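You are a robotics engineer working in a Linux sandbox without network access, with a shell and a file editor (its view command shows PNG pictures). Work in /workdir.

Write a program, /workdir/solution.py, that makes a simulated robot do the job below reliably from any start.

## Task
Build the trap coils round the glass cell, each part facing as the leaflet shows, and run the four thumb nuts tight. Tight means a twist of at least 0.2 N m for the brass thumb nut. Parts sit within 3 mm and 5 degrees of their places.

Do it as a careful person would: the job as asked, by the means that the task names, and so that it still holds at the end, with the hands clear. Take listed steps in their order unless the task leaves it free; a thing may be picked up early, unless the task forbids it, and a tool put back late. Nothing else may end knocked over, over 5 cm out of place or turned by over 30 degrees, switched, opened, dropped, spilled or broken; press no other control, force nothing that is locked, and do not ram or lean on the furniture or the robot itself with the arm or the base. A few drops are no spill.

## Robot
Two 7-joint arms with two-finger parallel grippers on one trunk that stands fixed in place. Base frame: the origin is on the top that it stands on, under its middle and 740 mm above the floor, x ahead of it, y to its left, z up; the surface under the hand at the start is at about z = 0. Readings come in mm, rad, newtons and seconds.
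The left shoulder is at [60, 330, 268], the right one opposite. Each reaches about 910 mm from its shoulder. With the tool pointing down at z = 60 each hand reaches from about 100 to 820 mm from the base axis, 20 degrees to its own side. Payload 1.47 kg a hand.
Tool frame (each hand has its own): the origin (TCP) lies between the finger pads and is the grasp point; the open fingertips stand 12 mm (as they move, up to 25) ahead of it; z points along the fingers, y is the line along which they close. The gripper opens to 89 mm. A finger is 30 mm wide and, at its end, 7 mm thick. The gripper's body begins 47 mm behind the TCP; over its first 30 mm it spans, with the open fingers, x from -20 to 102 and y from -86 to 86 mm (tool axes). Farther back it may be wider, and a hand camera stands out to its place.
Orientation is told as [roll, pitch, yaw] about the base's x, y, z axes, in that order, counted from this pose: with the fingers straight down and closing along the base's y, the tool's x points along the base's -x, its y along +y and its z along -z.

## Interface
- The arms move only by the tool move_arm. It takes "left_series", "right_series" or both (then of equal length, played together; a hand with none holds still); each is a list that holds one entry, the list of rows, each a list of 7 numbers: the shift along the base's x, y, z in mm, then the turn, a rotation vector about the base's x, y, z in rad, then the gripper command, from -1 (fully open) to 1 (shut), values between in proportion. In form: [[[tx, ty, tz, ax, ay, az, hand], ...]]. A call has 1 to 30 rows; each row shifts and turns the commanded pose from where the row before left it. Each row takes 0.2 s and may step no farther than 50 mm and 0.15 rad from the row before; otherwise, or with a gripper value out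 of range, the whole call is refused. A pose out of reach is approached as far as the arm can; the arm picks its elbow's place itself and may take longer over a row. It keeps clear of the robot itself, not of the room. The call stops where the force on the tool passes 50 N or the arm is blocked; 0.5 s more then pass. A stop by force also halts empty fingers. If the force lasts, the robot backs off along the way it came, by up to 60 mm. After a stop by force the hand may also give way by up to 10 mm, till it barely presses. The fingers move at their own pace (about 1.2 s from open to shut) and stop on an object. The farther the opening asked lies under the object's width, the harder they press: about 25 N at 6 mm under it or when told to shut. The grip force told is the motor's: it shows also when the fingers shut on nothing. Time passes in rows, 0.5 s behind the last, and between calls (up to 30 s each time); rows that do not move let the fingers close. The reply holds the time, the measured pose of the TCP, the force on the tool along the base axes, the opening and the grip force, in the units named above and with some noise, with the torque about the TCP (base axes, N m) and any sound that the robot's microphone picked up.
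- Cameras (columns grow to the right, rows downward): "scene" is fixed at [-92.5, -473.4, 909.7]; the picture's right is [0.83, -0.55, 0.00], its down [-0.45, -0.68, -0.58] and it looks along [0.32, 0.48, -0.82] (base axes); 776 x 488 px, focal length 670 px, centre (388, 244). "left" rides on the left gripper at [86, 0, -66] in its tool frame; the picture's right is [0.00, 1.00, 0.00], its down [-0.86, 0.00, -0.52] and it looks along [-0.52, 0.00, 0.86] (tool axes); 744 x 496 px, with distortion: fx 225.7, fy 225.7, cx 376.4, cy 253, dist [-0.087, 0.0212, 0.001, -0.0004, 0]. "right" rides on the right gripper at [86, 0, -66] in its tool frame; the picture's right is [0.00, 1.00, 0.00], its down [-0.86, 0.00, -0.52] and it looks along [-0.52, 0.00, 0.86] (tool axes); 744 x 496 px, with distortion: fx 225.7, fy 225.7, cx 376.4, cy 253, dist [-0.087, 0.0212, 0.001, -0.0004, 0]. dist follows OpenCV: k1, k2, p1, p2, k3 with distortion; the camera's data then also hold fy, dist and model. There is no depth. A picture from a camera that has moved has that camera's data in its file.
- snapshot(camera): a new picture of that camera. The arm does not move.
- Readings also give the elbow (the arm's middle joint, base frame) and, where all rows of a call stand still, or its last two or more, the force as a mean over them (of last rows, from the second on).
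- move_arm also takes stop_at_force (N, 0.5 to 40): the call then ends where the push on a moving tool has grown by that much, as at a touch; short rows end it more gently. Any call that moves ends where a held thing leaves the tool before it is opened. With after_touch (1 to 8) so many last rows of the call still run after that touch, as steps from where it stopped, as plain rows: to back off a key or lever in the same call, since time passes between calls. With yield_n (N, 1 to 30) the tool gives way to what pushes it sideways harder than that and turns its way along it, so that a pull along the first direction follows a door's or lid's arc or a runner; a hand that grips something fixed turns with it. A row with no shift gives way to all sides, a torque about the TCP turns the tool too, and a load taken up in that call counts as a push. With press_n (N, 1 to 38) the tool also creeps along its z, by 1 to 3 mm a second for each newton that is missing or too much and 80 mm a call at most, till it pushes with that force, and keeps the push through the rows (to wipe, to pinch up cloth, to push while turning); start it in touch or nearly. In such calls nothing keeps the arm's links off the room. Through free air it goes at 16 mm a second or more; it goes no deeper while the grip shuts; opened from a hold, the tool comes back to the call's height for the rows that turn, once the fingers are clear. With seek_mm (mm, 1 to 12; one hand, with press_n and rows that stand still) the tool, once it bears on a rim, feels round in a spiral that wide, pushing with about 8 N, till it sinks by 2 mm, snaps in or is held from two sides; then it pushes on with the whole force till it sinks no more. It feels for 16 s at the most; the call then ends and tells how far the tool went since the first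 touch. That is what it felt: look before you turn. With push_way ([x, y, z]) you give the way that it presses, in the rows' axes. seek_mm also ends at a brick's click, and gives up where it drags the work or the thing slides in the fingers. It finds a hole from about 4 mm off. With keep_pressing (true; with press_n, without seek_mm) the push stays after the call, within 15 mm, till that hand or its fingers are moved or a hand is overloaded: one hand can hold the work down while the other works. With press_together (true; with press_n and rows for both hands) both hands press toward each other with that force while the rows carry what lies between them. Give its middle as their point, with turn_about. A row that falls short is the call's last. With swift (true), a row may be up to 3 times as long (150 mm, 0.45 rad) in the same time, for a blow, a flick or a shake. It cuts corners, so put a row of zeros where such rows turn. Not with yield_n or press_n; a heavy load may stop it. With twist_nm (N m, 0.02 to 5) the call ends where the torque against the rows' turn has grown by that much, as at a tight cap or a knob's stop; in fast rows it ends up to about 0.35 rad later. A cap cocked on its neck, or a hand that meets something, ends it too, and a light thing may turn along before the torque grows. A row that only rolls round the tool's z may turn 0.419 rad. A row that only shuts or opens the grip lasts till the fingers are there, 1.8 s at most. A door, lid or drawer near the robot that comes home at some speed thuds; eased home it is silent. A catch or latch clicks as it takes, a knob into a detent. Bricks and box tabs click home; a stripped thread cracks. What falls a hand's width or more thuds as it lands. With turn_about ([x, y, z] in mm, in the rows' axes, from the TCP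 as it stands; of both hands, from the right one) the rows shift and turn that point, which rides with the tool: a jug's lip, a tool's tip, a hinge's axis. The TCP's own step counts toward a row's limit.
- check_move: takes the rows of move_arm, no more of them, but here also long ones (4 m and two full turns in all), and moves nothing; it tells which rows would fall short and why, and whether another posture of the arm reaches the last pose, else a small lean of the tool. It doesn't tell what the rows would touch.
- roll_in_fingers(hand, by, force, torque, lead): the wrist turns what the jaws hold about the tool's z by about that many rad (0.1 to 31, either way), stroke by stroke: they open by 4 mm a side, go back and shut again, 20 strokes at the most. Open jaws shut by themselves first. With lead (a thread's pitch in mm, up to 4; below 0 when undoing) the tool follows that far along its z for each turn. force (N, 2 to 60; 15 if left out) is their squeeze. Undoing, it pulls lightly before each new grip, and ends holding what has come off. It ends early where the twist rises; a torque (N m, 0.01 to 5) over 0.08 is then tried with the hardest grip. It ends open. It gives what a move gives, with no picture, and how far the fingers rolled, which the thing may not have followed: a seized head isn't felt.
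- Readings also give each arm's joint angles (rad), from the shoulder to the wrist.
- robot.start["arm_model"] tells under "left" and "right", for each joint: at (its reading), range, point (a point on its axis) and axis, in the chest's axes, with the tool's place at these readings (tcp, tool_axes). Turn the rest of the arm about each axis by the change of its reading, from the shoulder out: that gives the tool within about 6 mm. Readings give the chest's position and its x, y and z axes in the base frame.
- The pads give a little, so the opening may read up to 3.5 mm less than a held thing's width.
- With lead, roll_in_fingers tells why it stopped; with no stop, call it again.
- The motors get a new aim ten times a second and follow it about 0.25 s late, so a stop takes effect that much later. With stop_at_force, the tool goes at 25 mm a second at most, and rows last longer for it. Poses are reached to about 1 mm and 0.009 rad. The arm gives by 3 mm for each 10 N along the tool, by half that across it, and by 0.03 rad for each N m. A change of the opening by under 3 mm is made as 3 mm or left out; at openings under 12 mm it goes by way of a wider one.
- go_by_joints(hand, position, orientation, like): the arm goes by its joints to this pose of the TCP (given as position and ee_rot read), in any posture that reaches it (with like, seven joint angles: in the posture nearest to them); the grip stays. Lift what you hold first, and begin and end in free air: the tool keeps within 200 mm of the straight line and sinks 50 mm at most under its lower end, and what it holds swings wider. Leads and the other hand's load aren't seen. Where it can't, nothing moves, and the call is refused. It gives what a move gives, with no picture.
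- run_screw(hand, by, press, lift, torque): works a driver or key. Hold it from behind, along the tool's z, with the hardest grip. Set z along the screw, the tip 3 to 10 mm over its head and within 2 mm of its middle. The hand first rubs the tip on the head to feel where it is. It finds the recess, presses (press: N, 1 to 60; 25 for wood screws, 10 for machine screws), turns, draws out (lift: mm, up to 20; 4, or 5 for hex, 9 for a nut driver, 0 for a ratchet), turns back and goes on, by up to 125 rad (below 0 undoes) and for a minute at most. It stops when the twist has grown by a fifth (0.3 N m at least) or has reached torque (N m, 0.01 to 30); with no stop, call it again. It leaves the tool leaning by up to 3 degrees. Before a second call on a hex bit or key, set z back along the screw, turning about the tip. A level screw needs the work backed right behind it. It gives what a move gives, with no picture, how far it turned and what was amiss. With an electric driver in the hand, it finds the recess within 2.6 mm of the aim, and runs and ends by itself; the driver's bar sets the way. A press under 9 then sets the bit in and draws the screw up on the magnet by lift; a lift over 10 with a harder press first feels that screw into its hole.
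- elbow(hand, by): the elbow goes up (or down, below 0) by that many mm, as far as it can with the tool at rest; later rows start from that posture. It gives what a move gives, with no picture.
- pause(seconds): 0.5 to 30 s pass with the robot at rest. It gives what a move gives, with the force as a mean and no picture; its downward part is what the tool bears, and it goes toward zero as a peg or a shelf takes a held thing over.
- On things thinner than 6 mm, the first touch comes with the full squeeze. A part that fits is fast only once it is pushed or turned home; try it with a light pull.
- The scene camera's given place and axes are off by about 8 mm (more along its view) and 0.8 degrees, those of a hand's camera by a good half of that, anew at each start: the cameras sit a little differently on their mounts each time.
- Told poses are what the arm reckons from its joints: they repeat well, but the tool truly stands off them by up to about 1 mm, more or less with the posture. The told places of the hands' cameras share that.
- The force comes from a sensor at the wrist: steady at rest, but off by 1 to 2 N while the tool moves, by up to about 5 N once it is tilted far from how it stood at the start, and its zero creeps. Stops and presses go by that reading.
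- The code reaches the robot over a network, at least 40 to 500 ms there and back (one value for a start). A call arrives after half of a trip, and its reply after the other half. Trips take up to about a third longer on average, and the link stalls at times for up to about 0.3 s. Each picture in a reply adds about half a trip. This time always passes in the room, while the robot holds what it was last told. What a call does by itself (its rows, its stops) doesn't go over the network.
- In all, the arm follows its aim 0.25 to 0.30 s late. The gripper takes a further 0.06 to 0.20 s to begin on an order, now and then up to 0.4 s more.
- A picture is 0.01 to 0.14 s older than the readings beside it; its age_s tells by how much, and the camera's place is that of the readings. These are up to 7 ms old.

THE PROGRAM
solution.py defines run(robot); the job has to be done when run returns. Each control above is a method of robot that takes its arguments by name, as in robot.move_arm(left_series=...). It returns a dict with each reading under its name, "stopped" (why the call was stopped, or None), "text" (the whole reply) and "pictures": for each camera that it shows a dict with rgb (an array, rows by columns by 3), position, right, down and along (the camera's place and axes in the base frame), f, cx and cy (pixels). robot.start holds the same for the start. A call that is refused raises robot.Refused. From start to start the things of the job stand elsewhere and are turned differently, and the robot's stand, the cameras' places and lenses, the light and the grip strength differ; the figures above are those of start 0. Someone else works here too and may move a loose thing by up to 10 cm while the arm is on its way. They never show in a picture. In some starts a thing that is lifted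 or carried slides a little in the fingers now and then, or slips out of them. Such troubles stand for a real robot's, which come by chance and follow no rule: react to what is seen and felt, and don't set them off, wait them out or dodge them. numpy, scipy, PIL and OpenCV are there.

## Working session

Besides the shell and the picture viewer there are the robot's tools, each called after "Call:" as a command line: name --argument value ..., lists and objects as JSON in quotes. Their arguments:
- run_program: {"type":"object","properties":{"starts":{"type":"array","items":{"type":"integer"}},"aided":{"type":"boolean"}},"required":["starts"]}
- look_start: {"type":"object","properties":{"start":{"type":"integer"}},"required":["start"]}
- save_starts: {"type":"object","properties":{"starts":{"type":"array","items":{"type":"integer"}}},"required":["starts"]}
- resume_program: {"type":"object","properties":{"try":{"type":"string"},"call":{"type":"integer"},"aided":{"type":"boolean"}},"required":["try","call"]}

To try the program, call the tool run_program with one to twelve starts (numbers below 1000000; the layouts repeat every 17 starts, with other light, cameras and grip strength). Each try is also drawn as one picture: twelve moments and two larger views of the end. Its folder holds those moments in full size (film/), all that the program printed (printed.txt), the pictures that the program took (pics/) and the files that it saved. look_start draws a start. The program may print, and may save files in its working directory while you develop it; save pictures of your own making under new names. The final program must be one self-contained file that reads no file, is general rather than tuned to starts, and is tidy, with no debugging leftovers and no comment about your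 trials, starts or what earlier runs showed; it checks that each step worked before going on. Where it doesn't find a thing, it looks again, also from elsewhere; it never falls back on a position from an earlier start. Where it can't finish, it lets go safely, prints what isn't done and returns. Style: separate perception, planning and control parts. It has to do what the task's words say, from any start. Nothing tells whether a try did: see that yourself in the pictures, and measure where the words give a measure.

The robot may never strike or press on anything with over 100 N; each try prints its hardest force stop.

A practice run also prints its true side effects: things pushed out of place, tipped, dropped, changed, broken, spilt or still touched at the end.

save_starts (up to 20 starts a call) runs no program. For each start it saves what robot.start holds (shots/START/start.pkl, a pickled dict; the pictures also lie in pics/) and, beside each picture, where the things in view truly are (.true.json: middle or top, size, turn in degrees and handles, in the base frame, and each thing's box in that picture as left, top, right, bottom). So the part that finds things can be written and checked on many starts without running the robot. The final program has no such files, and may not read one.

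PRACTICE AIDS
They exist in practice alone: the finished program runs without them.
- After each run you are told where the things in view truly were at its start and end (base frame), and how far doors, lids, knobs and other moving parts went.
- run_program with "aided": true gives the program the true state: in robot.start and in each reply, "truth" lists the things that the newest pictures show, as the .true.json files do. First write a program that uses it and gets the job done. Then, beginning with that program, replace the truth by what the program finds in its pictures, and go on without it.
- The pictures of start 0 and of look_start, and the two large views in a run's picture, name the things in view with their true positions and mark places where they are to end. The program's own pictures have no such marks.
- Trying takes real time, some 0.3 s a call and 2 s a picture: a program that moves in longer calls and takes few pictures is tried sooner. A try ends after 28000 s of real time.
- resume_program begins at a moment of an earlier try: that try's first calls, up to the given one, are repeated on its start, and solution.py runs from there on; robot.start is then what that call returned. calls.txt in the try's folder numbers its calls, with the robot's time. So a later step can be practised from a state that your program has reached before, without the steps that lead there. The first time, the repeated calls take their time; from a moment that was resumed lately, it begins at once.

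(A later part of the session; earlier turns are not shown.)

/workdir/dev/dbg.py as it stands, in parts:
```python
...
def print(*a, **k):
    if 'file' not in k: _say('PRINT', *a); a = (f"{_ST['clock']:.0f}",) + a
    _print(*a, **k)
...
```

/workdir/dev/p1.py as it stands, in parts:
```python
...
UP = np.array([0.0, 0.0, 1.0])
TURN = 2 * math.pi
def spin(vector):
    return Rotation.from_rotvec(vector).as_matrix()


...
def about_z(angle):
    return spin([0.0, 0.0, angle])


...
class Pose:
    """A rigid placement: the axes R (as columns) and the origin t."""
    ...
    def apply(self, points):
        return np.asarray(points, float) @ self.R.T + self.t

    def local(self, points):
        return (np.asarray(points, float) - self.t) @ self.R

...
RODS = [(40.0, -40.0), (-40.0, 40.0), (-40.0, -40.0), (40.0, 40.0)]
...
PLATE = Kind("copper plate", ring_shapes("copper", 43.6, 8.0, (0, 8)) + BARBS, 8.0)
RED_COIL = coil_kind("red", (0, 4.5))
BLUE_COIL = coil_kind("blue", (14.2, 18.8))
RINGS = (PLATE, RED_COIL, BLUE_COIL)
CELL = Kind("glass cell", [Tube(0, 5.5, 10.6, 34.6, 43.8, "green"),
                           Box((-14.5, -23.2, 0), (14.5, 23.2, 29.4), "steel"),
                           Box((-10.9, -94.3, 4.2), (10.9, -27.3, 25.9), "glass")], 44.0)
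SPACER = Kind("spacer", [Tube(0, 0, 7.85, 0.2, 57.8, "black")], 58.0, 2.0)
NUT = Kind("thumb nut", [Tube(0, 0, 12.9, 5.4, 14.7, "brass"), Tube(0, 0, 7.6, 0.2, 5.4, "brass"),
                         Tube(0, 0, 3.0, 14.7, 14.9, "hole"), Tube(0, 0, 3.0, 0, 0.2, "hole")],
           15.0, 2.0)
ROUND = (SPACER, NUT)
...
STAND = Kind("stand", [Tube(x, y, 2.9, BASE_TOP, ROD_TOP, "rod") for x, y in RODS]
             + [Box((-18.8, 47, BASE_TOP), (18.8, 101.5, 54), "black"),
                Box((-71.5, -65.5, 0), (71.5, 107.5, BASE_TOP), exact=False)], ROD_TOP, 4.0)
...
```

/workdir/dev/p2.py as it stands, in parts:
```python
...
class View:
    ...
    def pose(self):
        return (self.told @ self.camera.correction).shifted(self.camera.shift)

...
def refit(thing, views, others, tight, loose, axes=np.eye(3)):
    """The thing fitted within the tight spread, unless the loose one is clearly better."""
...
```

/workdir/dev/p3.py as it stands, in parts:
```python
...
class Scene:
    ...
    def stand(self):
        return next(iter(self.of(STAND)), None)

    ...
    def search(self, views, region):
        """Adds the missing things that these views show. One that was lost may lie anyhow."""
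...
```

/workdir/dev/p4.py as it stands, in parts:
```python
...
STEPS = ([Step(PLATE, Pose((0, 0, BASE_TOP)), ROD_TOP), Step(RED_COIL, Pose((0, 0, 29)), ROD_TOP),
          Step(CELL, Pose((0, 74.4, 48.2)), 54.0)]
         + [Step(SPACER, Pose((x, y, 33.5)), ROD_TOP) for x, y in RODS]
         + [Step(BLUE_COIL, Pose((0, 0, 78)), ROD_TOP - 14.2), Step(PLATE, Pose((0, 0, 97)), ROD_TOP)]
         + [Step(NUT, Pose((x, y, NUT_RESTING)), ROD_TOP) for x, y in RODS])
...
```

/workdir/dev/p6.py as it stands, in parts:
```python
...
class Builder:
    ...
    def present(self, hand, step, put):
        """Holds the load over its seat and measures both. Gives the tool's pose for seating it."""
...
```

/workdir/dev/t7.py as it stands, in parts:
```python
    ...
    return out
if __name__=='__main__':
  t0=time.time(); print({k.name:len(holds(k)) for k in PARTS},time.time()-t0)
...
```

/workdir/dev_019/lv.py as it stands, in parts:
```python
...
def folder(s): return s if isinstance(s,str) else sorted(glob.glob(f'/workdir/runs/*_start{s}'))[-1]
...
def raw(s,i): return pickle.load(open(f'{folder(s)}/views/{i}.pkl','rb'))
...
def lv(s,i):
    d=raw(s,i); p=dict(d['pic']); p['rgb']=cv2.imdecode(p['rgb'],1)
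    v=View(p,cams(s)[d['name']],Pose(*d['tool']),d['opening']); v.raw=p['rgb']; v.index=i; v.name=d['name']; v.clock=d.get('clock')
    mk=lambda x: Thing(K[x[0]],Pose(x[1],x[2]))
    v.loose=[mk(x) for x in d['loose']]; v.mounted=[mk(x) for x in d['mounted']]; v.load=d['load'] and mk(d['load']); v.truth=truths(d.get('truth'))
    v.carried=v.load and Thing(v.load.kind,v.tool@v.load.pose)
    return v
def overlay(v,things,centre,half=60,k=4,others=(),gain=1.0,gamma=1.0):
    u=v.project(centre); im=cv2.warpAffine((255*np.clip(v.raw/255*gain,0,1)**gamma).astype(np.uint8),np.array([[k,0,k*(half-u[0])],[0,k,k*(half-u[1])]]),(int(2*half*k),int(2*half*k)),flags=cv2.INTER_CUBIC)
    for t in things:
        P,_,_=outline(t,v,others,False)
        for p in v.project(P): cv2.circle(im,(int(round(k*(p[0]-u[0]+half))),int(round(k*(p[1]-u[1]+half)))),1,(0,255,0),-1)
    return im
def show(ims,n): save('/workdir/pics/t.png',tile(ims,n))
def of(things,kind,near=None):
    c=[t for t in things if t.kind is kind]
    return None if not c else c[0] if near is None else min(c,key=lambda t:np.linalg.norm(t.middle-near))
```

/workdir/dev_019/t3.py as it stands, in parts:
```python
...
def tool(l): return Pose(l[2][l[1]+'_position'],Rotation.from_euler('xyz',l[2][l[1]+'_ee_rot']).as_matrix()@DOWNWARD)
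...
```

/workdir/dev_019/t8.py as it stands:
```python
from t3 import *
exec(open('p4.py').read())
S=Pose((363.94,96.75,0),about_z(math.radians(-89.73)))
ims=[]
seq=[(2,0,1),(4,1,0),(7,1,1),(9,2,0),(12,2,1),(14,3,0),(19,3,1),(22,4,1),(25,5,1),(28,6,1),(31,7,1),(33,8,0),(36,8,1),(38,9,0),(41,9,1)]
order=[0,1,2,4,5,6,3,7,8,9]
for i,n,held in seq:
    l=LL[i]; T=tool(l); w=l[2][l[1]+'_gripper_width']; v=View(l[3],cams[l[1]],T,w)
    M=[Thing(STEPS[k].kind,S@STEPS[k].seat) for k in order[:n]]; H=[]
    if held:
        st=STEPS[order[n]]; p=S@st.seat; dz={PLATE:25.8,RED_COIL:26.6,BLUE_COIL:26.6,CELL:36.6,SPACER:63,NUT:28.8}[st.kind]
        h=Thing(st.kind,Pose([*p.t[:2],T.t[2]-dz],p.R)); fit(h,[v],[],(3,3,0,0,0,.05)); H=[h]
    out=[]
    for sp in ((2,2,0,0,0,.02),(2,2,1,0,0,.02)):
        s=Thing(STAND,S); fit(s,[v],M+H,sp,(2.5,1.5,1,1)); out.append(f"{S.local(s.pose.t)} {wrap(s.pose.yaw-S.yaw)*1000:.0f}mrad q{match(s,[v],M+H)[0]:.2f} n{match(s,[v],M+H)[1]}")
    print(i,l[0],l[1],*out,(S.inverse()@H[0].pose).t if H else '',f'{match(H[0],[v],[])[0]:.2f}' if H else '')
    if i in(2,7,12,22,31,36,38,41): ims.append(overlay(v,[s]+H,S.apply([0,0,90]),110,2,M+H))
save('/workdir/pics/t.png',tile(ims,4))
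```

```bash
cd /workdir; grep -E "GAUGE" runs/020_start49/log.txt | cut -c1-220;  awk '$1>=120 && $1<=1400' runs/020_start49/log.txt | grep -E "TRY|refit|SLIDE|INSERT|grip 0|MOVE|PRINT|review" | cut -c1-140 | head -120
```

```text
  196.5 c89 GAUGE right [ 3.19 -0.72  3.91] [-2.04  0.82  3.52] shift [0. 0. 0.] offset [ 1.58 -0.55  0.  ] stand [219.19 172.48   0.  ] 0.9096130287253346
  229.2 c103 GAUGE left [ 0.77  1.07 -7.69] [-0.07  0.73  3.79] shift [1.56 1.67 0.  ] offset [0.98 0.75 0.  ] stand [219.19 172.48   0.  ] 0.9096130287253346
  229.2 c104 MOVE copper plate [420.16 336.78   4.  ] arm 1 seat from t0 w30.5 roll0.00 lean 0 0 twist 1.6 4.0 D257
  239.9 c108   review *copper plate [-0.61 -0.76] q0.83 | copper plate [0. 0.] q0.66
  251.6 c114   grip 0.0 l p[392.68 333.45  25.9 ] F[ 0.7 -0.1  0.2] w30.4 tw2.35
  260.9 c118   refit carry copper plate q0.70 d[ 0.13  0.33 -0.38] r[  0.82   2.29 -12.47]
  260.9 c118   refit present stand q0.76 d[-0.02 -0.06  0.  ] r[ 0.    0.   -0.17]
  260.9 c118 INSERT copper plate seated [219.61 145.83  46.54] entry 138.9
  267.5 c122   TRY feel [219.61 145.83 138.94] sunk 1.24
  276.8 c129   TRY feel [218.21 145.81 138.94] sunk 2.04
  291.2 c140   TRY feel [221.01 145.84 138.94] sunk -1.26
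  305.7 c151   TRY feel [218.93 144.62 138.94] sunk 1.94
  318.4 c160   TRY feel [218.9  147.02 138.94] sunk 6.14
  327.8 c164   SLIDE True 1.06
  333.8 c169   refit inspect copper plate q0.68 d[-0.16  0.45  0.27] r[ 0.    0.   -3.18]
  333.8 c170 MOVE red coil [287.1   11.47   9.5 ] arm 1 seat from t0 w30.7 roll0.00 lean 0 0 twist 2.7 4.0 D304
  343.1 c174   review *red coil [-1.1   0.61] q0.79 | blue coil [0. 0.] q0.65
  354.8 c180   grip 0.0 l p[259.28   7.95  27.5 ] F[-0.1  0.6  1.5] w30.4 tw2.66
  357.0 c181 PRINT Red coil: it slipped out of the fingers.
  374.9 c192 MOVE red coil [243.71  42.45  10.84] arm 1 seat from t0 w30.7 roll-0.00 lean 0 0 twist 2.5 4.0 D247
  393.0 c196   review *red coil [-0.5  -0.04] q0.87
  401.7 c200   grip 0.0 l p[216.58  46.25  28.1 ] F[-0.3  1.   1.2] w30.4 tw2.56
  408.9 c204   refit carry red coil q0.84 d[-0.44  0.42 -0.03] r[-1.14  0.39  0.1 ]
  408.9 c204   refit present stand q0.50 d[-0.04 -0.04  0.  ] r[0.   0.   0.31]
  408.9 c204 INSERT red coil seated [219.71 145.82  55.8 ] entry 140.2
  421.9 c212   TRY feel [219.71 145.82 140.2 ] sunk 7.20
  430.4 c216   SLIDE True 1.30
  436.4 c221   refit inspect red coil q0.70 d[0.23 0.23 0.17] r[0.   0.   2.39]
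  436.4 c222 MOVE glass cell [202.87 551.53  22.  ] arm 1 seat from t0 w30.0 roll0.00 lean 0 0 twist 2.6 2.1 D188
  449.1 c226   review *glass cell [0.37 0.21] q0.53
  457.4 c230   grip 0.0 l p[203.18 551.75  34.6 ] F[0.  0.2 0.3] w29.9 tw3.50
  465.0 c234   refit carry glass cell q0.42 d[-0.26  0.07 -0.03] r[-0.    2.5   5.44]
  465.0 c234   refit present stand q0.50 d[0.01 0.11 0.  ] r[ 0.    0.   -0.66]
  465.0 c234 INSERT glass cell seated [218.21 246.59  82.77] entry 88.6
  476.7 c240   TRY sound [213.21 246.5   88.59] sunk -0.11
  487.8 c248   TRY feel [218.26 242.81  88.68] sunk 2.98
  501.8 c258   refit inspect glass cell q0.54 d[ 0.94  0.76 -0.05] r[ 0.    0.   -4.14]
  507.2 c260 MOVE spacer [472.31 -97.05  28.8 ] arm -1 seat from t0 w15.2 roll0.00 lean 0 0 twist 3.2 4.3 D400
  516.3 c264   review blue coil [0. 0.] q0.53 | spacer [0. 0.] q0.82 | *spacer [0.18 0.04] q0.89 | thumb nut [0. 0.] q0.75 | thumb nut [0. 0
  524.6 c269   grip 0.0 r p[471.78 -96.45  62.8 ] F[ 0.5  0.3 -0.3] w14.8 tw3.40
  531.9 c273   refit carry spacer q0.80 d[0.28 0.11 0.  ] r[-0.29 -0.18 -0.17]
  531.9 c273   refit present stand q0.56 d[ 0.04 -0.03  0.  ] r[0.   0.   0.04]
  531.9 c273 INSERT spacer seated [260.08 132.49  96.5 ] entry 176.4
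  541.6 c279   TRY sound [263.6  136.04 176.41] sunk -0.39
  554.6 c288   TRY feel [259.48 133.12 176.79] sunk 7.79
  560.5 c290   SLIDE True -0.19
  565.9 c295   refit inspect spacer q0.69 d[-0.19  0.17 -0.04] r[ 0.  0. -0.]
  575.8 c297 MOVE spacer [ 367.71 -171.47   36.8 ] arm 1 seat from t0 w15.2 roll0.00 lean 15 15 twist 1.4 3.7 D498
  587.7 c301   review spacer [0. 0.] q0.06 | *spacer [ 1.11 -0.04] q0.80 | thumb nut [0. 0.] q0.00
  595.0 c305   grip 0.0 l p[ 364.28 -172.35   70.2 ] F[0.6 0.4 0.8] w14.8 tw1.59
  603.7 c309   refit carry spacer q0.78 d[ 0.03 -0.06 -0.  ] r[ 0.06  0.   -1.7 ]
  603.7 c309   refit present stand q0.61 d[-0.31  0.55  0.  ] r[ 0.    0.   -0.19]
  603.7 c309 INSERT spacer seated [182.84 212.68  95.91] entry 175.8
  615.9 c317   TRY sound [182.91 207.68 175.83] sunk 1.63
  630.7 c328   TRY feel [181.97 212.67 174.18] sunk 0.18
  639.3 c334   TRY feel [180.57 212.65 174.18] sunk 6.88
  645.2 c336   SLIDE True 0.02
  650.8 c341   refit inspect spacer q0.79 d[ 0.01 -0.31 -0.  ] r[ 0.  0. -0.]
  655.6 c343 MOVE spacer [ 391.26 -278.34   28.8 ] arm -1 seat from t0 w15.2 roll0.00 lean 0 0 twist 3.2 2.6 D263
  663.4 c347   review *spacer [-0.47 -0.2 ] q0.92 | thumb nut [0. 0.] q0.68
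  670.5 c351   grip 0.0 r p[ 391.18 -278.55   62.7 ] F[0.  0.5 0.2] w16.0 tw2.99
  676.7 c353 PRINT Spacer: it slipped out of the fingers.
  726.1 c370 MOVE spacer [ 143.28 -245.52   28.8 ] arm 1 seat from t0 w15.2 roll0.00 lean 30 30 twist 5.1 2.6 D439
  739.6 c375   review *spacer [-4.31 -2.74] q0.79 | thumb nut [0. 0.] q0.12
  748.6 c380   grip 0.0 l p[ 145.38 -241.65   59.6 ] F[-1.   0.6  0.1] w16.0 tw4.58
  757.0 c384   refit carry spacer q0.62 d[-0.75  0.32 -0.  ] r[-0.29 -0.   16.76]
  757.0 c384   refit present stand q0.52 d[ 0.07 -0.03  0.  ] r[ 0.   0.  -0.3]
  757.0 c384 INSERT spacer seated [177.34 122.78  92.92] entry 172.8
  763.8 c388   TRY sound [172.5  124.02 172.82] sunk 0.72
  773.1 c395   TRY feel [177.31 122.66 172.1 ] sunk 0.00
  786.4 c405   TRY feel [177.66 124.02 172.1 ] sunk 0.90
  798.2 c414   TRY feel [176.97 121.31 172.1 ] sunk 0.10
  805.9 c420   TRY feel [176.33 123.64 172.1 ] sunk 0.00
  820.4 c431   TRY feel [178.65 123.04 172.1 ] sunk -0.20
  828.3 c437   TRY feel [175.98 122.28 172.1 ] sunk -0.10
  836.1 c443   TRY feel [178.3  121.69 172.1 ] sunk -0.30
  850.7 c454   TRY feel [178.01 125.38 172.1 ] sunk 1.60
  858.7 c460   TRY feel [176.62 119.95 172.1 ] sunk 0.10
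  863.3 c465   refit carry spacer q0.60 d[-0.12 -0.2  -0.  ] r[ 0.04  0.06 -2.26]
  863.3 c465   refit present stand q0.60 d[0.77 0.22 0.  ] r[ 0.    0.   -4.28]
  863.3 c465 INSERT spacer seated [177.78 123.11  92.86] entry 172.8
  874.1 c472   TRY sound [172.94 124.35 172.76] sunk 0.56
  883.6 c479   TRY feel [177.69 122.78 172.2 ] sunk 0.50
  891.5 c485   TRY feel [178.04 124.13 172.2 ] sunk 0.90
  899.3 c491   TRY feel [177.35 121.42 172.2 ] sunk 0.10
  913.9 c502   TRY feel [176.71 123.75 172.2 ] sunk 0.40
  920.5 c507   TRY feel [179.03 123.16 172.2 ] sunk 0.30
  932.4 c516   TRY feel [176.36 122.4  172.2 ] sunk 0.20
  941.6 c523   TRY feel [178.68 121.8  172.2 ] sunk 0.50
  956.4 c534   TRY feel [178.39 125.49 172.2 ] sunk 1.90
  967.0 c542   TRY feel [177.   120.06 172.2 ] sunk 0.40
  975.3 c548   TRY feel [177.05 125.11 172.2 ] sunk 1.70
  985.9 c556   TRY feel [179.38 124.51 172.2 ] sunk 1.30
  992.4 c561   TRY feel [176.01 121.04 172.2 ] sunk 0.30
 1007.0 c572   TRY feel [178.34 120.44 172.2 ] sunk 0.30
 1015.0 c578   TRY feel [175.37 123.37 172.2 ] sunk 0.40
 1024.2 c585   TRY feel [180.02 122.18 172.2 ] sunk 0.20
 1033.1 c591   TRY feel [177.4  126.46 172.2 ] sunk 7.20
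 1039.0 c593   SLIDE True -0.30
 1044.6 c598   refit inspect spacer q0.66 d[-0.45  0.52  0.03] r[ 0.  0. -0.]
 1052.8 c600 MOVE spacer [247.12  71.27   8.96] arm -1 relay [240.   30.   -0.2] t0 from t90 w15.2 roll-0.00 lean 60 30 twist 3.0 2.3 D239
 1063.5 c604   review *spacer [0.18 0.3 ] q0.85
 1073.7 c609   grip 0.0 r p[235.28  48.55  28.3 ] F[ 0.3  1.2 -0.1] w14.8 tw0.64
 1082.0 c613   refit carry spacer q0.67 d[-5.53 -0.08  2.49] r[   0.49 -136.68   -6.06]
 1099.2 c619 MOVE spacer [240.48  30.3   28.8 ] arm 1 seat from t0 w15.2 roll-0.00 lean 0 0 twist 3.1 3.4 D277
 1108.3 c623   review *spacer [0.46 0.8 ] q0.90
 1118.1 c629   grip 0.0 l p[240.88  30.75  63.1 ] F[-0.2  0.3  0.5] w16.0 tw3.10
 1123.8 c633   refit carry spacer q0.67 d[-0.31 -0.09 -0.  ] r[ 0.19  0.61 -0.15]
 1123.8 c633   refit present stand q0.57 d[-0.02 -0.01  0.  ] r[0.   0.   0.26]
 1123.8 c633 INSERT spacer seated [259.75 213.16  96.8 ] entry 176.7
 1133.3 c639   TRY sound [258.46 208.33 176.68] sunk 0.28
 1142.5 c646   TRY feel [260.1  213.06 176.42] sunk 0.42
 1157.5 c657   TRY feel [258.75 213.42 176.42] sunk 6.52
 1163.1 c659   SLIDE True -0.02
 1168.7 c664   refit inspect spacer q0.69 d[-1.02  0.51  0.04] r[0. 0. 0.]
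 1168.7 c665 MOVE blue coil [430.8   -3.49   9.5 ] arm 1 seat from t0 w30.7 roll0.00 lean 0 0 twist 2.0 4.0 D398
 1178.1 c669   review *blue coil [-0.11  0.68] q0.64
 1187.0 c673   grip 0.0 l p[404.58   5.05  27.4 ] F[-0.1 -0.4  1.2] w30.8 tw2.02
 1194.5 c677   refit carry blue coil q0.70 d[ 0.51  0.35 -2.68] r[ 1.53  1.11 -9.57]
 1194.5 c677   refit present stand q0.64 d[-0.92 -0.28  0.  ] r[0.   0.   0.49]
 1194.5 c677 INSERT blue coil seated [218.63 146.08 102.76] entry 124.0
 1208.3 c685   TRY feel [218.63 146.08 123.96] sunk 6.86
```

```bash
cd /workdir; cat > /tmp/a.py <<'E'
exec(open('/workdir/dev/lv.py').read())
for s in (49,39,34):
    print('==',s)
    L=open(folder(s)+'/log.txt').read().split('\n')
    for k,l in enumerate(L):
        if 'refit carry' in l and 'INSERT' in L[k+2]:
            i=int(re.search(r'view (\d+)',L[k-1]).group(1)); v=lv(s,i); c=v.carried
            depth = 2.0 if c.kind in RINGS else 0.05
            p,q=refit(c,[v],[],(2, 0.3, depth, 0.003, 0.003, 0.03),(10, 1, 10, 0.03, 0.3, 0.1),v.tool.R)
            t=of(v.truth,c.kind,c.middle); st=of(v.loose,STAND); ts=of(v.truth,STAND)
            tries=[]
            for m in L[k+3:k+200]:
                if 'INSERT' in m or 'MOVE' in m: break
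                if 'TRY' in m: tries.append(m)
            put=np.array([float(x) for x in re.search(r'\[(.*)\]',L[k+2]).group(1).split()])
            fin=np.array([float(x) for x in re.search(r'\[(.*)\]',tries[-1]).group(1).split()]) if tries else put
            print(i,v.name[0],c.kind.name[-6:].ljust(6),f'lean {180-math.degrees(v.tool.tilt):2.0f} yaw {math.degrees(v.tool.yaw):4.0f}','part err',t and (p.middle-t.middle),'tilt',t and t.tilt,f'{math.degrees(p.pose.tilt):.1f}','stand err',ts and (st.pose.t-ts.pose.t)[:2],'found',(fin-put)[:2],len(tries))
E
python3 /tmp/a.py
```

```text
== 49
33 l  plate lean  0 yaw    1 part err [1.08 0.19 0.9 ] tilt 0 0.3 stand err [ 1.82 -0.52] found [-0.71  1.19] 5
40 l d coil lean  0 yaw    1 part err [1.   0.12 1.07] tilt 0 0.2 stand err [ 1.8  -0.58] found [0. 0.] 1
43 l s cell lean  0 yaw  -89 part err [1.   0.28 0.33] tilt 0 0.5 stand err [ 1.76 -0.63] found [ 0.05 -3.78] 2
46 r spacer lean  0 yaw  135 part err [ 2.37 -0.62 -0.81] tilt 0 0.6 stand err [ 1.77 -0.51] found [-0.6   0.63] 2
49 l spacer lean 15 yaw    1 part err [-1.97 -0.42 -2.5 ] tilt 1 0.1 stand err [ 1.81 -0.54] found [-2.27 -0.03] 3
56 l spacer lean 30 yaw -104 part err [ 1.6   3.94 -1.4 ] tilt 0 0.2 stand err [1.5  0.01] found [-0.72 -2.83] 10
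57 l spacer lean 30 yaw -104 part err [ 2.17  4.13 -0.79] tilt 1 0.4 stand err [ 1.57 -0.02] found [-0.38  3.35] 17
62 l spacer lean  0 yaw  -15 part err [-0.92  1.12 -1.09] tilt 1 0.6 stand err [2.33 0.22] found [-1.    0.26] 3
65 l e coil lean  1 yaw   -0 part err [ 0.47 -0.25  1.43] tilt 1 0.2 stand err [2.31 0.21] found [0. 0.] 1
68 l  plate lean  0 yaw    0 part err [1.58 0.74 0.68] tilt 1 0.5 stand err [ 1.39 -0.08] found [0. 0.] 1
71 l mb nut lean  1 yaw  -45 part err [-1.3   2.17 -1.69] tilt 1 0.4 stand err [ 1.41 -0.07] found [-1.69  1.66] 9
78 l mb nut lean  0 yaw  -44 part err [1.97 0.84 1.15] tilt 0 1.7 stand err [ 1.41 -0.07] found [ 1.62 -1.61] 2
85 r mb nut lean  0 yaw   75 part err [ 0.84 -0.82 -0.5 ] tilt 0 0.1 stand err [1.94 0.81] found [0.98 3.6 ] 10
86 r mb nut lean  0 yaw   75 part err [ 1.61 -0.97 -0.3 ] tilt 1 0.3 stand err [-1.48  0.74] found [-0.41  3.07] 14
111 l mb nut lean  0 yaw  -62 part err [0.52 0.45 1.1 ] tilt 0 0.4 stand err [-1.47  0.73] found [ 2.21 -1.64] 8
== 39
21 l  plate lean  0 yaw  -84 part err [-1.38  1.71 -0.01] tilt 0 0.1 stand err [-2.14  0.83] found [0. 0.] 1
24 r d coil lean  0 yaw  -84 part err [-1.57  1.24 -0.03] tilt 0 0.2 stand err [-2.12  0.82] found [0. 0.] 1
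27 l s cell lean  0 yaw  -83 part err [-2.    1.11 -0.1 ] tilt 0 0.0 stand err [-2.12  0.76] found [-0.25  2.15] 2
30 r spacer lean  1 yaw   -9 part err [-2.26  1.22 -0.39] tilt 1 0.6 stand err [-2.11  0.77] found [-0.57  0.05] 3
33 r spacer lean  0 yaw   21 part err [-2.55  0.36 -0.39] tilt 0 0.5 stand err [-2.09  0.79] found [-0.81 -0.34] 3
40 r spacer lean 15 yaw   51 part err [-2.76  1.01  0.51] tilt 0 0.3 stand err [-2.1   0.81] found [-0.61 -0.9 ] 9
45 r spacer lean  0 yaw    6 part err [-2.57  0.33 -0.3 ] tilt 0 0.4 stand err [-2.13  0.84] found [0.9  0.05] 2
48 r e coil lean  0 yaw    6 part err [-1.74  1.27 -0.13] tilt 0 0.2 stand err [-2.1   0.83] found [0. 0.] 1
51 l  plate lean  0 yaw    6 part err [-1.52  1.05  0.64] tilt 0 0.4 stand err [-2.1   0.85] found [0. 0.] 1
58 r mb nut lean  0 yaw   51 part err [-1.64  0.83 -0.4 ] tilt 0 0.4 stand err [-2.12  0.85] found [-0.29 -0.43] 3
61 r mb nut lean  0 yaw   36 part err [-1.92  1.38  0.64] tilt 11 4.1 stand err [-1.13  0.86] found [0.92 0.43] 3
66 r mb nut lean  0 yaw   51 part err [-2.19  1.71  0.21] tilt 1 0.6 stand err [-1.14  0.87] found [0.13 0.04] 3
76 r mb nut lean  0 yaw   51 part err [-2.47  0.93 -0.5 ] tilt 0 0.2 stand err [-2.15  0.87] found [0.76 0.84] 2
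== 34
33 l  plate lean  0 yaw  -99 part err [3.37 0.05 0.2 ] tilt 0 0.2 stand err [ 3.03 -0.06] found [0. 0.] 1
36 l d coil lean  0 yaw   -9 part err [ 3.06  0.59 -0.03] tilt 0 0.1 stand err [ 3.04 -0.04] found [0. 0.] 1
39 l s cell lean  0 yaw  -99 part err [ 2.94  0.29 -0.59] tilt 0 0.3 stand err [3.05 0.01] found [-1.22 -3.62] 3
42 r spacer lean  0 yaw  -24 part err [ 1.94  0.21 -0.3 ] tilt 0 0.4 stand err [3.07 0.03] found [-0.69  0.3 ] 3
45 r spacer lean  0 yaw   -9 part err [ 1.84 -0.08 -0.5 ] tilt 0 0.0 stand err [ 3.04 -0.02] found [-0.82  0.12] 3
48 r spacer lean  0 yaw   36 part err [ 2.35 -0.23  0.1 ] tilt 0 0.3 stand err [ 3.03 -0.08] found [-0.17 -0.14] 3
53 r spacer lean  0 yaw   -9 part err [ 1.84  0.48 -0.31] tilt 180 0.1 stand err [ 3.03 -0.05] found [-0.31  0.03] 3
63 l e coil lean  1 yaw  -99 part err [2.68 0.12 0.02] tilt 0 0.3 stand err [ 3.03 -0.08] found [0. 0.] 1
66 l  plate lean 10 yaw  171 part err [ 3.27  0.22 -0.07] tilt 0 0.4 stand err [ 3.04 -0.09] found [0. 0.] 1
69 l mb nut lean  1 yaw  -39 part err [ 2.56  0.65 -0.3 ] tilt 1 0.5 stand err [ 3.04 -0.1 ] found [ 1.1  -0.96] 2
72 r mb nut lean  0 yaw   66 part err [ 2.43 -0.65 -0.3 ] tilt 0 0.3 stand err [ 3.06 -0.1 ] found [0.03 0.01] 3
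75 l mb nut lean  0 yaw  -39 part err [ 3.28 -0.04  0.29] tilt 0 0.4 stand err [ 3.07 -0.08] found [ 0.91 -0.8 ] 2
80 l mb nut lean  0 yaw  -24 part err [ 2.95  0.31 -0.  ] tilt 1 0.4 stand err [ 3.07 -0.09] found [ 0.93 -0.45] 2
```

```bash
cd /workdir; cat > /tmp/a.py <<'E'
exec(open('/workdir/dev/lv.py').read())
ims=[]
v=lv(44,35); pl=[t for t in v.loose if t.kind is PLATE and t.pose.tilt>0.3][0]; st=of(v.loose,STAND)
print(st.pose.local(pl.middle), math.degrees(pl.pose.tilt), st.pose.R.T@pl.pose.R)
print([(t.raw['centre'],t.raw['tilt']) for t in lv(44,34).truth if t.kind is PLATE])
for i in (32,33,34):
    v=lv(44,i)
    ims.append(overlay(v,[pl],st.pose.t+[0,0,50],half=110,k=2.4,others=[st]))
show(ims,3)
E
python3 /tmp/a.py
```

```text
[-31.79  13.12  65.7 ] 59.2058128744156 [[ 0.99 -0.06  0.11]
 [ 0.12  0.51 -0.85]
 [-0.    0.86  0.51]]
[([279.0, 200.0, 4.0], 0), ([347.0, 21.0, 65.0], 59)]
```

View /workdir/pics/t.png

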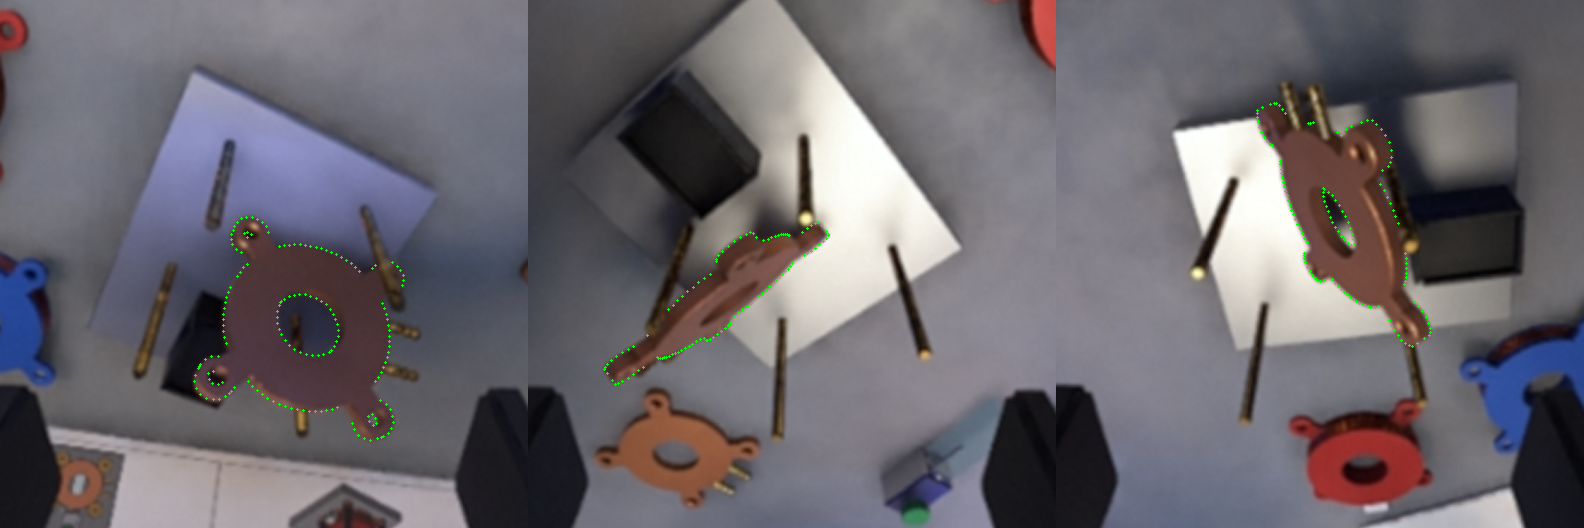

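```bash
cd /workdir; python3 -c "import mujoco" 2>&1 | tail -1; python3 -c "import pybullet" 2>&1 | tail -1; cat > /tmp/a.py <<'E'
import re,glob,numpy as np
for f in sorted(glob.glob('/workdir/runs/0[12][90]_start*/log.txt')):
    if '/010' in f: continue
    L=open(f).read().split('\n'); st=None; out=[]; n=0
    for k,l in enumerate(L):
        m=re.search(r'GAUGE.*stand \[(.*?)\]',l)
        if m: st=np.array([float(x) for x in m.group(1).split()])
        if 'grip 0.0' in l: tg=float(l.split()[0]); pg=np.array([float(x) for x in re.search(r'p\[(.*?)\]',l).group(1).split()]); n+=1; w=re.search(r' w(\S+)',l).group(1)
        if 'PRINT' in l and 'slipped' in l:
            s=next((x for x in L[k:k+60] if 'SEARCH' in x and re.search(r'\] t\d',x)),None)
            m=s and re.findall(r'\[([-\d. ]+)\] t(\d+)',s)
            p=m and np.array([float(x) for x in m[-1][0].split()])
            out.append(f"{l.split('PRINT')[1].split(':')[0].split()[-1]} w{w} {float(l.split()[0])-tg:.1f}s "+(f"moved{np.hypot(*(p-pg)[:2]):.0f} S{np.hypot(*(p-st)[:2]):.0f} z{p[2]:.0f} t{m[-1][1]}" if m else '?'))
    print(f.split('/')[-2],n,' | '.join(out))
E
python3 /tmp/a.py
```

```text
ModuleNotFoundError: No module named 'pybullet'
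019_start34 15 
019_start36 15 
019_start38 16 nut w25.2 1.5s moved1 S326 z16 t0 | nut w25.5 1.5s moved6 S399 z8 t0
019_start39 18 coil w30.5 1.5s moved26 S250 z10 t0 | plate w30.5 3.7s moved10 S163 z4 t0 | nut w25.2 1.4s moved55 S423 z8 t0
019_start40 15 
019_start42 17 
019_start44 16 Spacer w14.9 5.6s moved81 S204 z29 t0 | nut w25.7 4.5s moved260 S133 z8 t0
019_start46 2 
019_start47 17 
019_start48 12 plate w33.9 7.2s ?
019_start49 16 plate w30.4 1.9s moved27 S259 z4 t0
019_start50 8 plate w30.4 1.5s moved20 S349 z4 t0 | plate w30.4 5.5s ?
020_start34 16 
020_start39 19 Spacer w15.2 4.0s moved22 S448 z8 t90 | nut w25.5 4.6s moved171 S270 z8 t178 | nut w25.2 17.6s moved7 S242 z8 t0
020_start40 15 
020_start44 14 plate w33.7 1.6s moved26 S331 z4 t0 | plate w33.7 5.0s moved278 S34 z66 t59 | plate w30.4 1.5s moved25 S220 z4 t0
020_start46 26 nut w25.1 1.8s moved70 S139 z8 t178 | nut w25.7 9.8s moved63 S194 z8 t177 | nut w26.0 1.4s moved1 S226 z8 t0 | nut w25.7 2.4s ?
020_start48 16 plate w30.4 10.2s moved273 S1 z101 t0
020_start49 24 coil w30.4 2.2s moved37 S133 z11 t0 | Spacer w16.0 6.2s moved378 S105 z9 t90 | nut w25.2 2.1s moved4 S463 z8 t0 | nut w26.0 4.2s moved98 S411 z8 t0 | nut w25.7 1.8s moved7 S300 z13 t89
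020_start50 16 coil w33.6 3.7s moved47 S187 z10 t0 | plate w30.4 4.1s moved17 S188 z4 t0
```

```bash
cd /workdir; python3 -c "import mujoco; print(mujoco.__version__)"; python3 --version; nproc; free -m | head -2
```

```text
3.10.0
Python 3.13.15
2
               total        used        free      shared  buff/cache   available
Mem:            3984         394        3464          13         360        3590
```

```bash
cd /workdir; cat dev/t8.py | head -60; cat dev/t7.py | head -30
```

```text
import sys
exec(open('/workdir/dev/t7.py').read().split("if __name__")[0])
rng=np.random.default_rng(int(sys.argv[1])); N=int(sys.argv[2])
cases=[(NUT,math.pi),(NUT,QUARTER),(NUT,.75),(NUT,0),(SPACER,QUARTER),(CELL,QUARTER),(CELL,0),(PLATE,0)]
for it in range(N):
    n=int(rng.choice([0,1,2,3,4,5,6,7,8,9,10,11,12,13,14,16])); s=scene(n); kind,tilt=cases[it%len(cases)]
    k=max(i for i,st in enumerate(STEPS) if st.kind is kind)
    for st in STEPS[:k]:
        s.loose.remove(s.of(st.kind)[0]); s.mounted.append(Thing(st.kind,s.stand.pose@st.seat))
    old=s.of(kind)[0]; s.loose.remove(old); rel=Relief(s)
    for tries in range(1000):
        f=rng.random(); p=old.middle*f+(1-f)*s.stand.pose.t+np.append(rng.normal(0,60,2),0)
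        floor=0; l=s.stand.pose.local(p)
        if abs(l[0])<70 and -64<l[1]<106: floor=BASE_TOP
        th=resting(kind,p,tilt,rng.random()*TURN,floor)
        if (th.points[:,2]>=rel.layers[0][rel._cells(th.points)]-0.6).all(): break
    s.loose.append(th); out=[]; arms,cur=fresh(); ok=do_step(s,STEPS[k],arms,cur,out,[th])
    print(n,kind.name,round(tilt,2),'floor',floor,'S',s.stand.pose.local(th.middle)[:2],'OK' if ok else 'FAIL',sum('RELAY' in o and 'NOROUTE' not in o for o in out),'relays',sum('NOROUTE' in o for o in out),'noroute',max([int(o.split()[-1][:-1]) for o in out if o[-1]=='s']+[0]),'s',flush=True)
    if not ok or len(out)>4: [print("      ",o) for o in out[:2]+out[2:][-1:]]
import sys,time,pickle,resource
exec(''.join(open(f'/workdir/dev/p{i}.py').read() for i in (1,2,3,4)))
np.set_printoptions(precision=0,suppress=True,linewidth=170)
K={k.name:k for k in (*STOCK,ROBOT_BODY)}
def scene(n):
    s=Scene(); s.loose=[Thing(K[a],Pose(t,R)) for a,t,R in pickle.load(open(f'/tmp/scene{n}.pkl','rb')) if a!='robot']; s.table=Region(*pickle.load(open(f'/tmp/table{n}.pkl','rb'))); return s
def do_step(s,step,arms,cur,out,things=None,verbose=False):
        seat=s.stand.pose@step.seat
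        for att in range(25):
            t0=time.time(); P=Planner(arms,s,step.kind); m=P.best_move(things or s.of(step.kind),seat); dt=time.time()-t0
            if m is None: out.append(f'NONE {step.kind.name} {[(t.middle,round(t.pose.tilt,2)) for t in things or s.of(step.kind)]} {dt:.0f}s'); s.loose.remove((things or s.of(step.kind))[0]); s.mounted.append(Thing(step.kind,seat)); return False
            rel=Relief(s,m.thing); hold=m.hold.tool.inverse(); seated=m.rest is None; end=Thing(step.kind,m.rest); hp=closing(m.hold.jaws)
            a=m.arm; pts=np.vstack([hp,hold.apply(step.kind.points)])
            r1=a.route(cur[a],3.14,raised(m.pick,hp),hp,Relief(s)); r2=a.route(raised(m.pick,pts),3.14,raised(m.put,pts),pts,rel); cur[a]=raised(m.put,pts)
            c=[a.clearance(m.pick,hp,rel),a.clearance(m.put,hp,Relief(s,spared=seat.t) if seated else rel)]; l=[round(180-math.degrees(p.tilt)) for p in (m.pick,m.put)]
            if verbose or not seated or min(c)<4 or max(l)>15 or not r1 or not r2: out.append(f"{step.kind.name} {m.thing.middle} t{math.degrees(m.thing.pose.tilt):.0f} {'L' if a.side>0 else 'R'} w{m.hold.jaws.width} clear{c} lean{l} roll{m.pick.R[2,1]:.2f} D{a.stretch(m.pick):.0f} {'' if seated else 'RELAY '+str(end.middle)+' t%d'%math.degrees(end.pose.tilt)} {'' if r1 and r2 else 'NOROUTE'+str((bool(r1),bool(r2)))} {dt:.0f}s")
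            if not r1 or not r2: a.failures.append(m.pick); continue
            s.loose.remove(m.thing)
            if seated: s.mounted.append(Thing(step.kind,seat)); return True
            s.loose.append(end)
            if end.pose.tilt>.1: a.failures.append(m.put)
            if things: things=[end]
        out.append('LOOP '+step.kind.name); return False
def fresh():
    arms=[Arm(1),Arm(-1)]; return arms,{a:a.tool_at([340,.65*a.side,300,0,0,3.14]) for a in arms}
def play(s):
    arms,cur=fresh(); out=[]
    for step in STEPS: do_step(s,step,arms,cur,out)
    for nut in s.mounted[-4:]:
        nut.pose.t[2]=NUT_TIGHT
```

```bash
cd /workdir; cat > dev/mj.py <<'E'
# own offline drop model: resting poses of parts that fall near the stand (stand frame)
import sys,pickle,mujoco
exec(''.join(open(f'/workdir/dev/p{i}.py').read() for i in (1,2,3,4)))
np.set_printoptions(precision=0,suppress=True,linewidth=170)
def s3(v): return ' '.join(f'{x/1000:.5f}' for x in v)
def quat(R): q=Rotation.from_matrix(R).as_quat(); return f'{q[3]} {q[0]} {q[1]} {q[2]}'
def box(lo,hi): lo,hi=np.array(lo,float),np.array(hi,float); return f'<geom type="box" pos="{s3((lo+hi)/2)}" size="{s3((hi-lo)/2)}"/>'
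def cyl(x,y,r,a,b): return f'<geom type="cylinder" pos="{s3((x,y,(a+b)/2))}" size="{s3((r,(b-a)/2))}"/>'
MESH={}
def ann(x,y,ri,ro,a,b,n):
    key=f'm{ri}_{ro}_{b-a:.1f}_{n}'; h=math.pi/n
    MESH[key]=' '.join(s3((r*math.cos(t),r*math.sin(t),z)) for r,ts in ((ri/math.cos(h),(-h,h)),(ro,(-h,0,h))) for t in ts for z in (0,b-a))
    return ''.join(f'<geom type="mesh" mesh="{key}" pos="{s3((x,y,a))}" quat="{quat(about_z(k*TURN/n))}"/>' for k in range(n))
def geoms(kind):
    if kind in RINGS:
        e={PLATE:(0,8),RED_COIL:(0,4.5),BLUE_COIL:(14.2,18.8)}[kind]
        g=ann(0,0,18,44,0,kind.height,14)+''.join(ann(x,y,4.15,9.25,*e,8)+cyl(.77*x,.77*y,8,*e) for x,y in RODS)
        return g+(box((-62,-15,1.5),(-42,-9,6.5))+box((-62,9,1.5),(-42,15,6.5)) if kind is PLATE else box((43,-11,3),(58,11,16)))
    if kind is CELL: return cyl(0,5.5,10.6,34.6,43.8)+cyl(0,5.5,4,29,35)+box((-14.5,-23.2,0),(14.5,23.2,29.4))+box((-10.9,-94.3,4.2),(10.9,-23,25.9)).replace('<geom','<geom density="600"')
    if kind is SPACER: return ann(0,0,3.8,7.85,0,58,10)
    return cyl(0,0,12.9,5.4,14.7)+cyl(0,0,7.6,0,5.4)
def model(k):
    kind=STEPS[k].kind
    st=box((-71.5,-65.5,0),(71.5,107.5,21))+''.join(cyl(x,y,2.9,21,114) for x,y in RODS)+box((-18.8,47,21),(18.8,101.5,48))+box((-18.8,47,48),(-15,101.5,54))+box((15,47,48),(18.8,101.5,54))+box((-18.8,98,48),(18.8,101.5,54))
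    for s in STEPS[:k]: st+=f'<body pos="{s3(s.seat.t-(5.5*UP if s.kind is NUT else 0))}">{geoms(s.kind) if s.kind is not SPACER else cyl(0,0,7.85,0,58)}</body>'
    g=geoms(kind)
    return mujoco.MjModel.from_xml_string(f'<mujoco><option timestep="0.001" cone="elliptic" impratio="3"/><default><geom density="{3000 if kind is not NUT else 8500}" friction="0.6 0.002 0.0002" condim="{6 if kind in ROUND else 3}" solref="0.004 1"/></default><asset>'+''.join(f'<mesh name="{n}" vertex="{v}"/>' for n,v in MESH.items())+f'</asset><worldbody><geom type="plane" size="2 2 1"/>{st}<body name="p"><freejoint/>{g}</body></worldbody></mujoco>')
def drop(m,k,rng):
    kind=STEPS[k].kind; d=mujoco.MjData(m); a=rng.random()*TURN; way=np.array([math.cos(a),math.sin(a),0]); far=0 if rng.random()<.25 else rng.random()*130
    d.qpos[:3]=(np.append(STEPS[k].seat.t[:2],135)+way*far+np.append(rng.normal(0,2,2),0))/1000
    R=spin(np.append(rng.normal(0,.06,2),0))@about_z(rng.normal(0,.05+far/400)); d.qpos[3:7]=[float(x) for x in quat(R).split()]
    d.qvel[:3]=-way*(.05+.19*rng.random())*(far>0); d.qvel[3:]=np.append(rng.normal(0,1.5,2),0)
    for _ in range(40):
        mujoco.mj_step(m,d,100)
        if np.abs(d.qvel[:3]).max()<.002 and np.abs(d.qvel[3:]).max()<.05 and d.time>.5: break
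    q=d.qpos[3:7]; return d.qpos[:3]*1000,Rotation.from_quat([*q[1:],q[0]]).as_matrix()
if __name__=='__main__':
    rng=np.random.default_rng(0); out={}
    for k in (0,1,2,4,7,8,10):
        m=model(k); out[k]=[drop(m,k,rng) for _ in range(60)]; kind=STEPS[k].kind
        print(k,kind.name,' '.join(f'{math.degrees(Pose(t,R).tilt):.0f}/{Pose(t,R).apply(kind.middle)[2]:.0f}' for t,R in sorted(out[k],key=lambda p:Pose(*p).tilt)),flush=True)
    pickle.dump(out,open('/workdir/dev/drops.pkl','wb'))
E
time python3 dev/mj.py
```

```text
0 copper plate 0/25 0/118 0/118 0/118 0/118 0/118 0/118 0/118 0/118 9/97 11/105 11/16 12/105 12/17 14/17 15/17 15/19 16/20 17/21 17/22 18/21 18/22 19/22 31/29 31/33 32/35 32/41 32/39 32/38 43/36 45/38 47/70 50/70 53/42 54/63 55/51 55/74 57/44 58/65 58/78 58/78 58/65 59/55 70/63 72/78 78/70 78/70 89/96 90/49 104/65 108/77 113/68 139/56 168/15 180/4 180/4 180/4 180/4 180/4 180/4
1 red coil 0/38 0/38 0/38 0/38 0/38 0/123 0/123 0/123 0/123 0/123 0/123 0/123 0/123 0/123 0/123 0/123 0/123 0/63 0/123 0/124 3/124 8/37 10/108 14/25 15/32 16/24 17/24 17/123 19/28 20/28 23/54 24/105 24/102 29/33 44/74 44/90 46/52 52/80 54/70 57/71 58/47 63/77 64/84 104/74 110/73 117/71 123/81 126/68 135/38 137/66 139/65 176/12 180/9 180/9 180/9 180/9 180/9 180/9 180/9 180/9
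2 glass cell 0/76 0/22 0/22 0/70 1/43 7/74 8/76 11/74 12/26 12/73 12/73 12/73 12/73 12/76 13/73 13/73 13/73 14/76 15/76 15/73 19/73 20/29 21/74 34/47 54/73 88/32 90/69 90/48 90/14 90/14 90/14 90/14 90/14 90/14 90/14 90/14 90/14 90/14 90/23 90/14 90/14 90/14 90/63 101/64 104/67 106/66 111/63 111/49 117/62 118/48 119/48 126/47 129/46 136/66 137/22 168/22 169/22 169/22 169/22 180/55
4 spacer 0/50 0/62 0/77 0/29 1/50 3/77 22/136 23/136 28/136 29/136 31/50 45/47 48/46 48/25 50/25 59/22 90/82 90/82 90/35 90/82 90/8 90/8 90/56 90/8 90/8 90/8 90/8 90/8 90/8 90/8 90/8 90/8 90/8 90/8 90/8 90/8 90/8 90/8 90/8 90/56 90/8 90/8 90/8 90/8 90/8 90/8 90/8 90/8 90/8 90/8 90/56 90/56 90/82 90/29 100/34 114/19 115/19 122/43 129/24 180/29
7 blue coil 0/87 0/87 0/87 0/109 0/109 0/109 0/109 0/109 0/109 0/109 0/109 0/109 0/109 0/109 0/109 4/12 13/92 14/91 14/99 14/99 16/21 19/108 19/23 19/110 20/110 20/24 23/26 27/109 31/103 31/105 32/31 34/106 34/106 36/70 36/102 38/37 39/68 39/68 40/68 40/68 40/105 40/57 40/57 49/39 51/50 56/42 56/116 63/44 65/55 67/52 68/57 76/47 94/71 165/24 180/9 180/9 180/9 180/9 180/9 180/9
8 copper plate 0/101 0/101 0/101 0/101 0/101 0/118 0/118 0/101 0/101 0/101 0/101 0/101 0/118 0/118 0/118 0/118 0/118 0/118 0/118 0/118 0/118 0/118 0/118 0/118 0/118 0/118 0/101 0/101 1/118 4/118 12/114 12/114 12/111 12/111 12/112 12/111 13/16 13/112 14/16 14/112 15/18 15/115 15/118 16/116 16/113 17/18 17/18 20/23 20/86 39/34 41/35 41/46 60/59 61/84 65/46 73/48 180/4 180/4 180/4 180/4
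10 thumb nut 0/7 0/7 0/7 0/7 0/112 0/112 0/112 0/112 0/112 12/112 12/9 45/11 45/11 45/11 45/11 45/11 46/32 46/116 49/116 50/116 59/12 61/117 69/118 90/118 90/118 90/13 90/13 90/13 90/13 90/13 90/13 90/13 90/13 90/13 90/13 90/13 90/13 90/13 90/34 90/13 90/13 90/13 104/90 128/120 130/89 180/28 180/7 180/7 180/7 180/112 180/7 180/7 180/7 180/7 180/7 180/7 180/7 180/7 180/7 180/7
real	0m13.155s
user	0m12.979s
sys	0m0.120s
```

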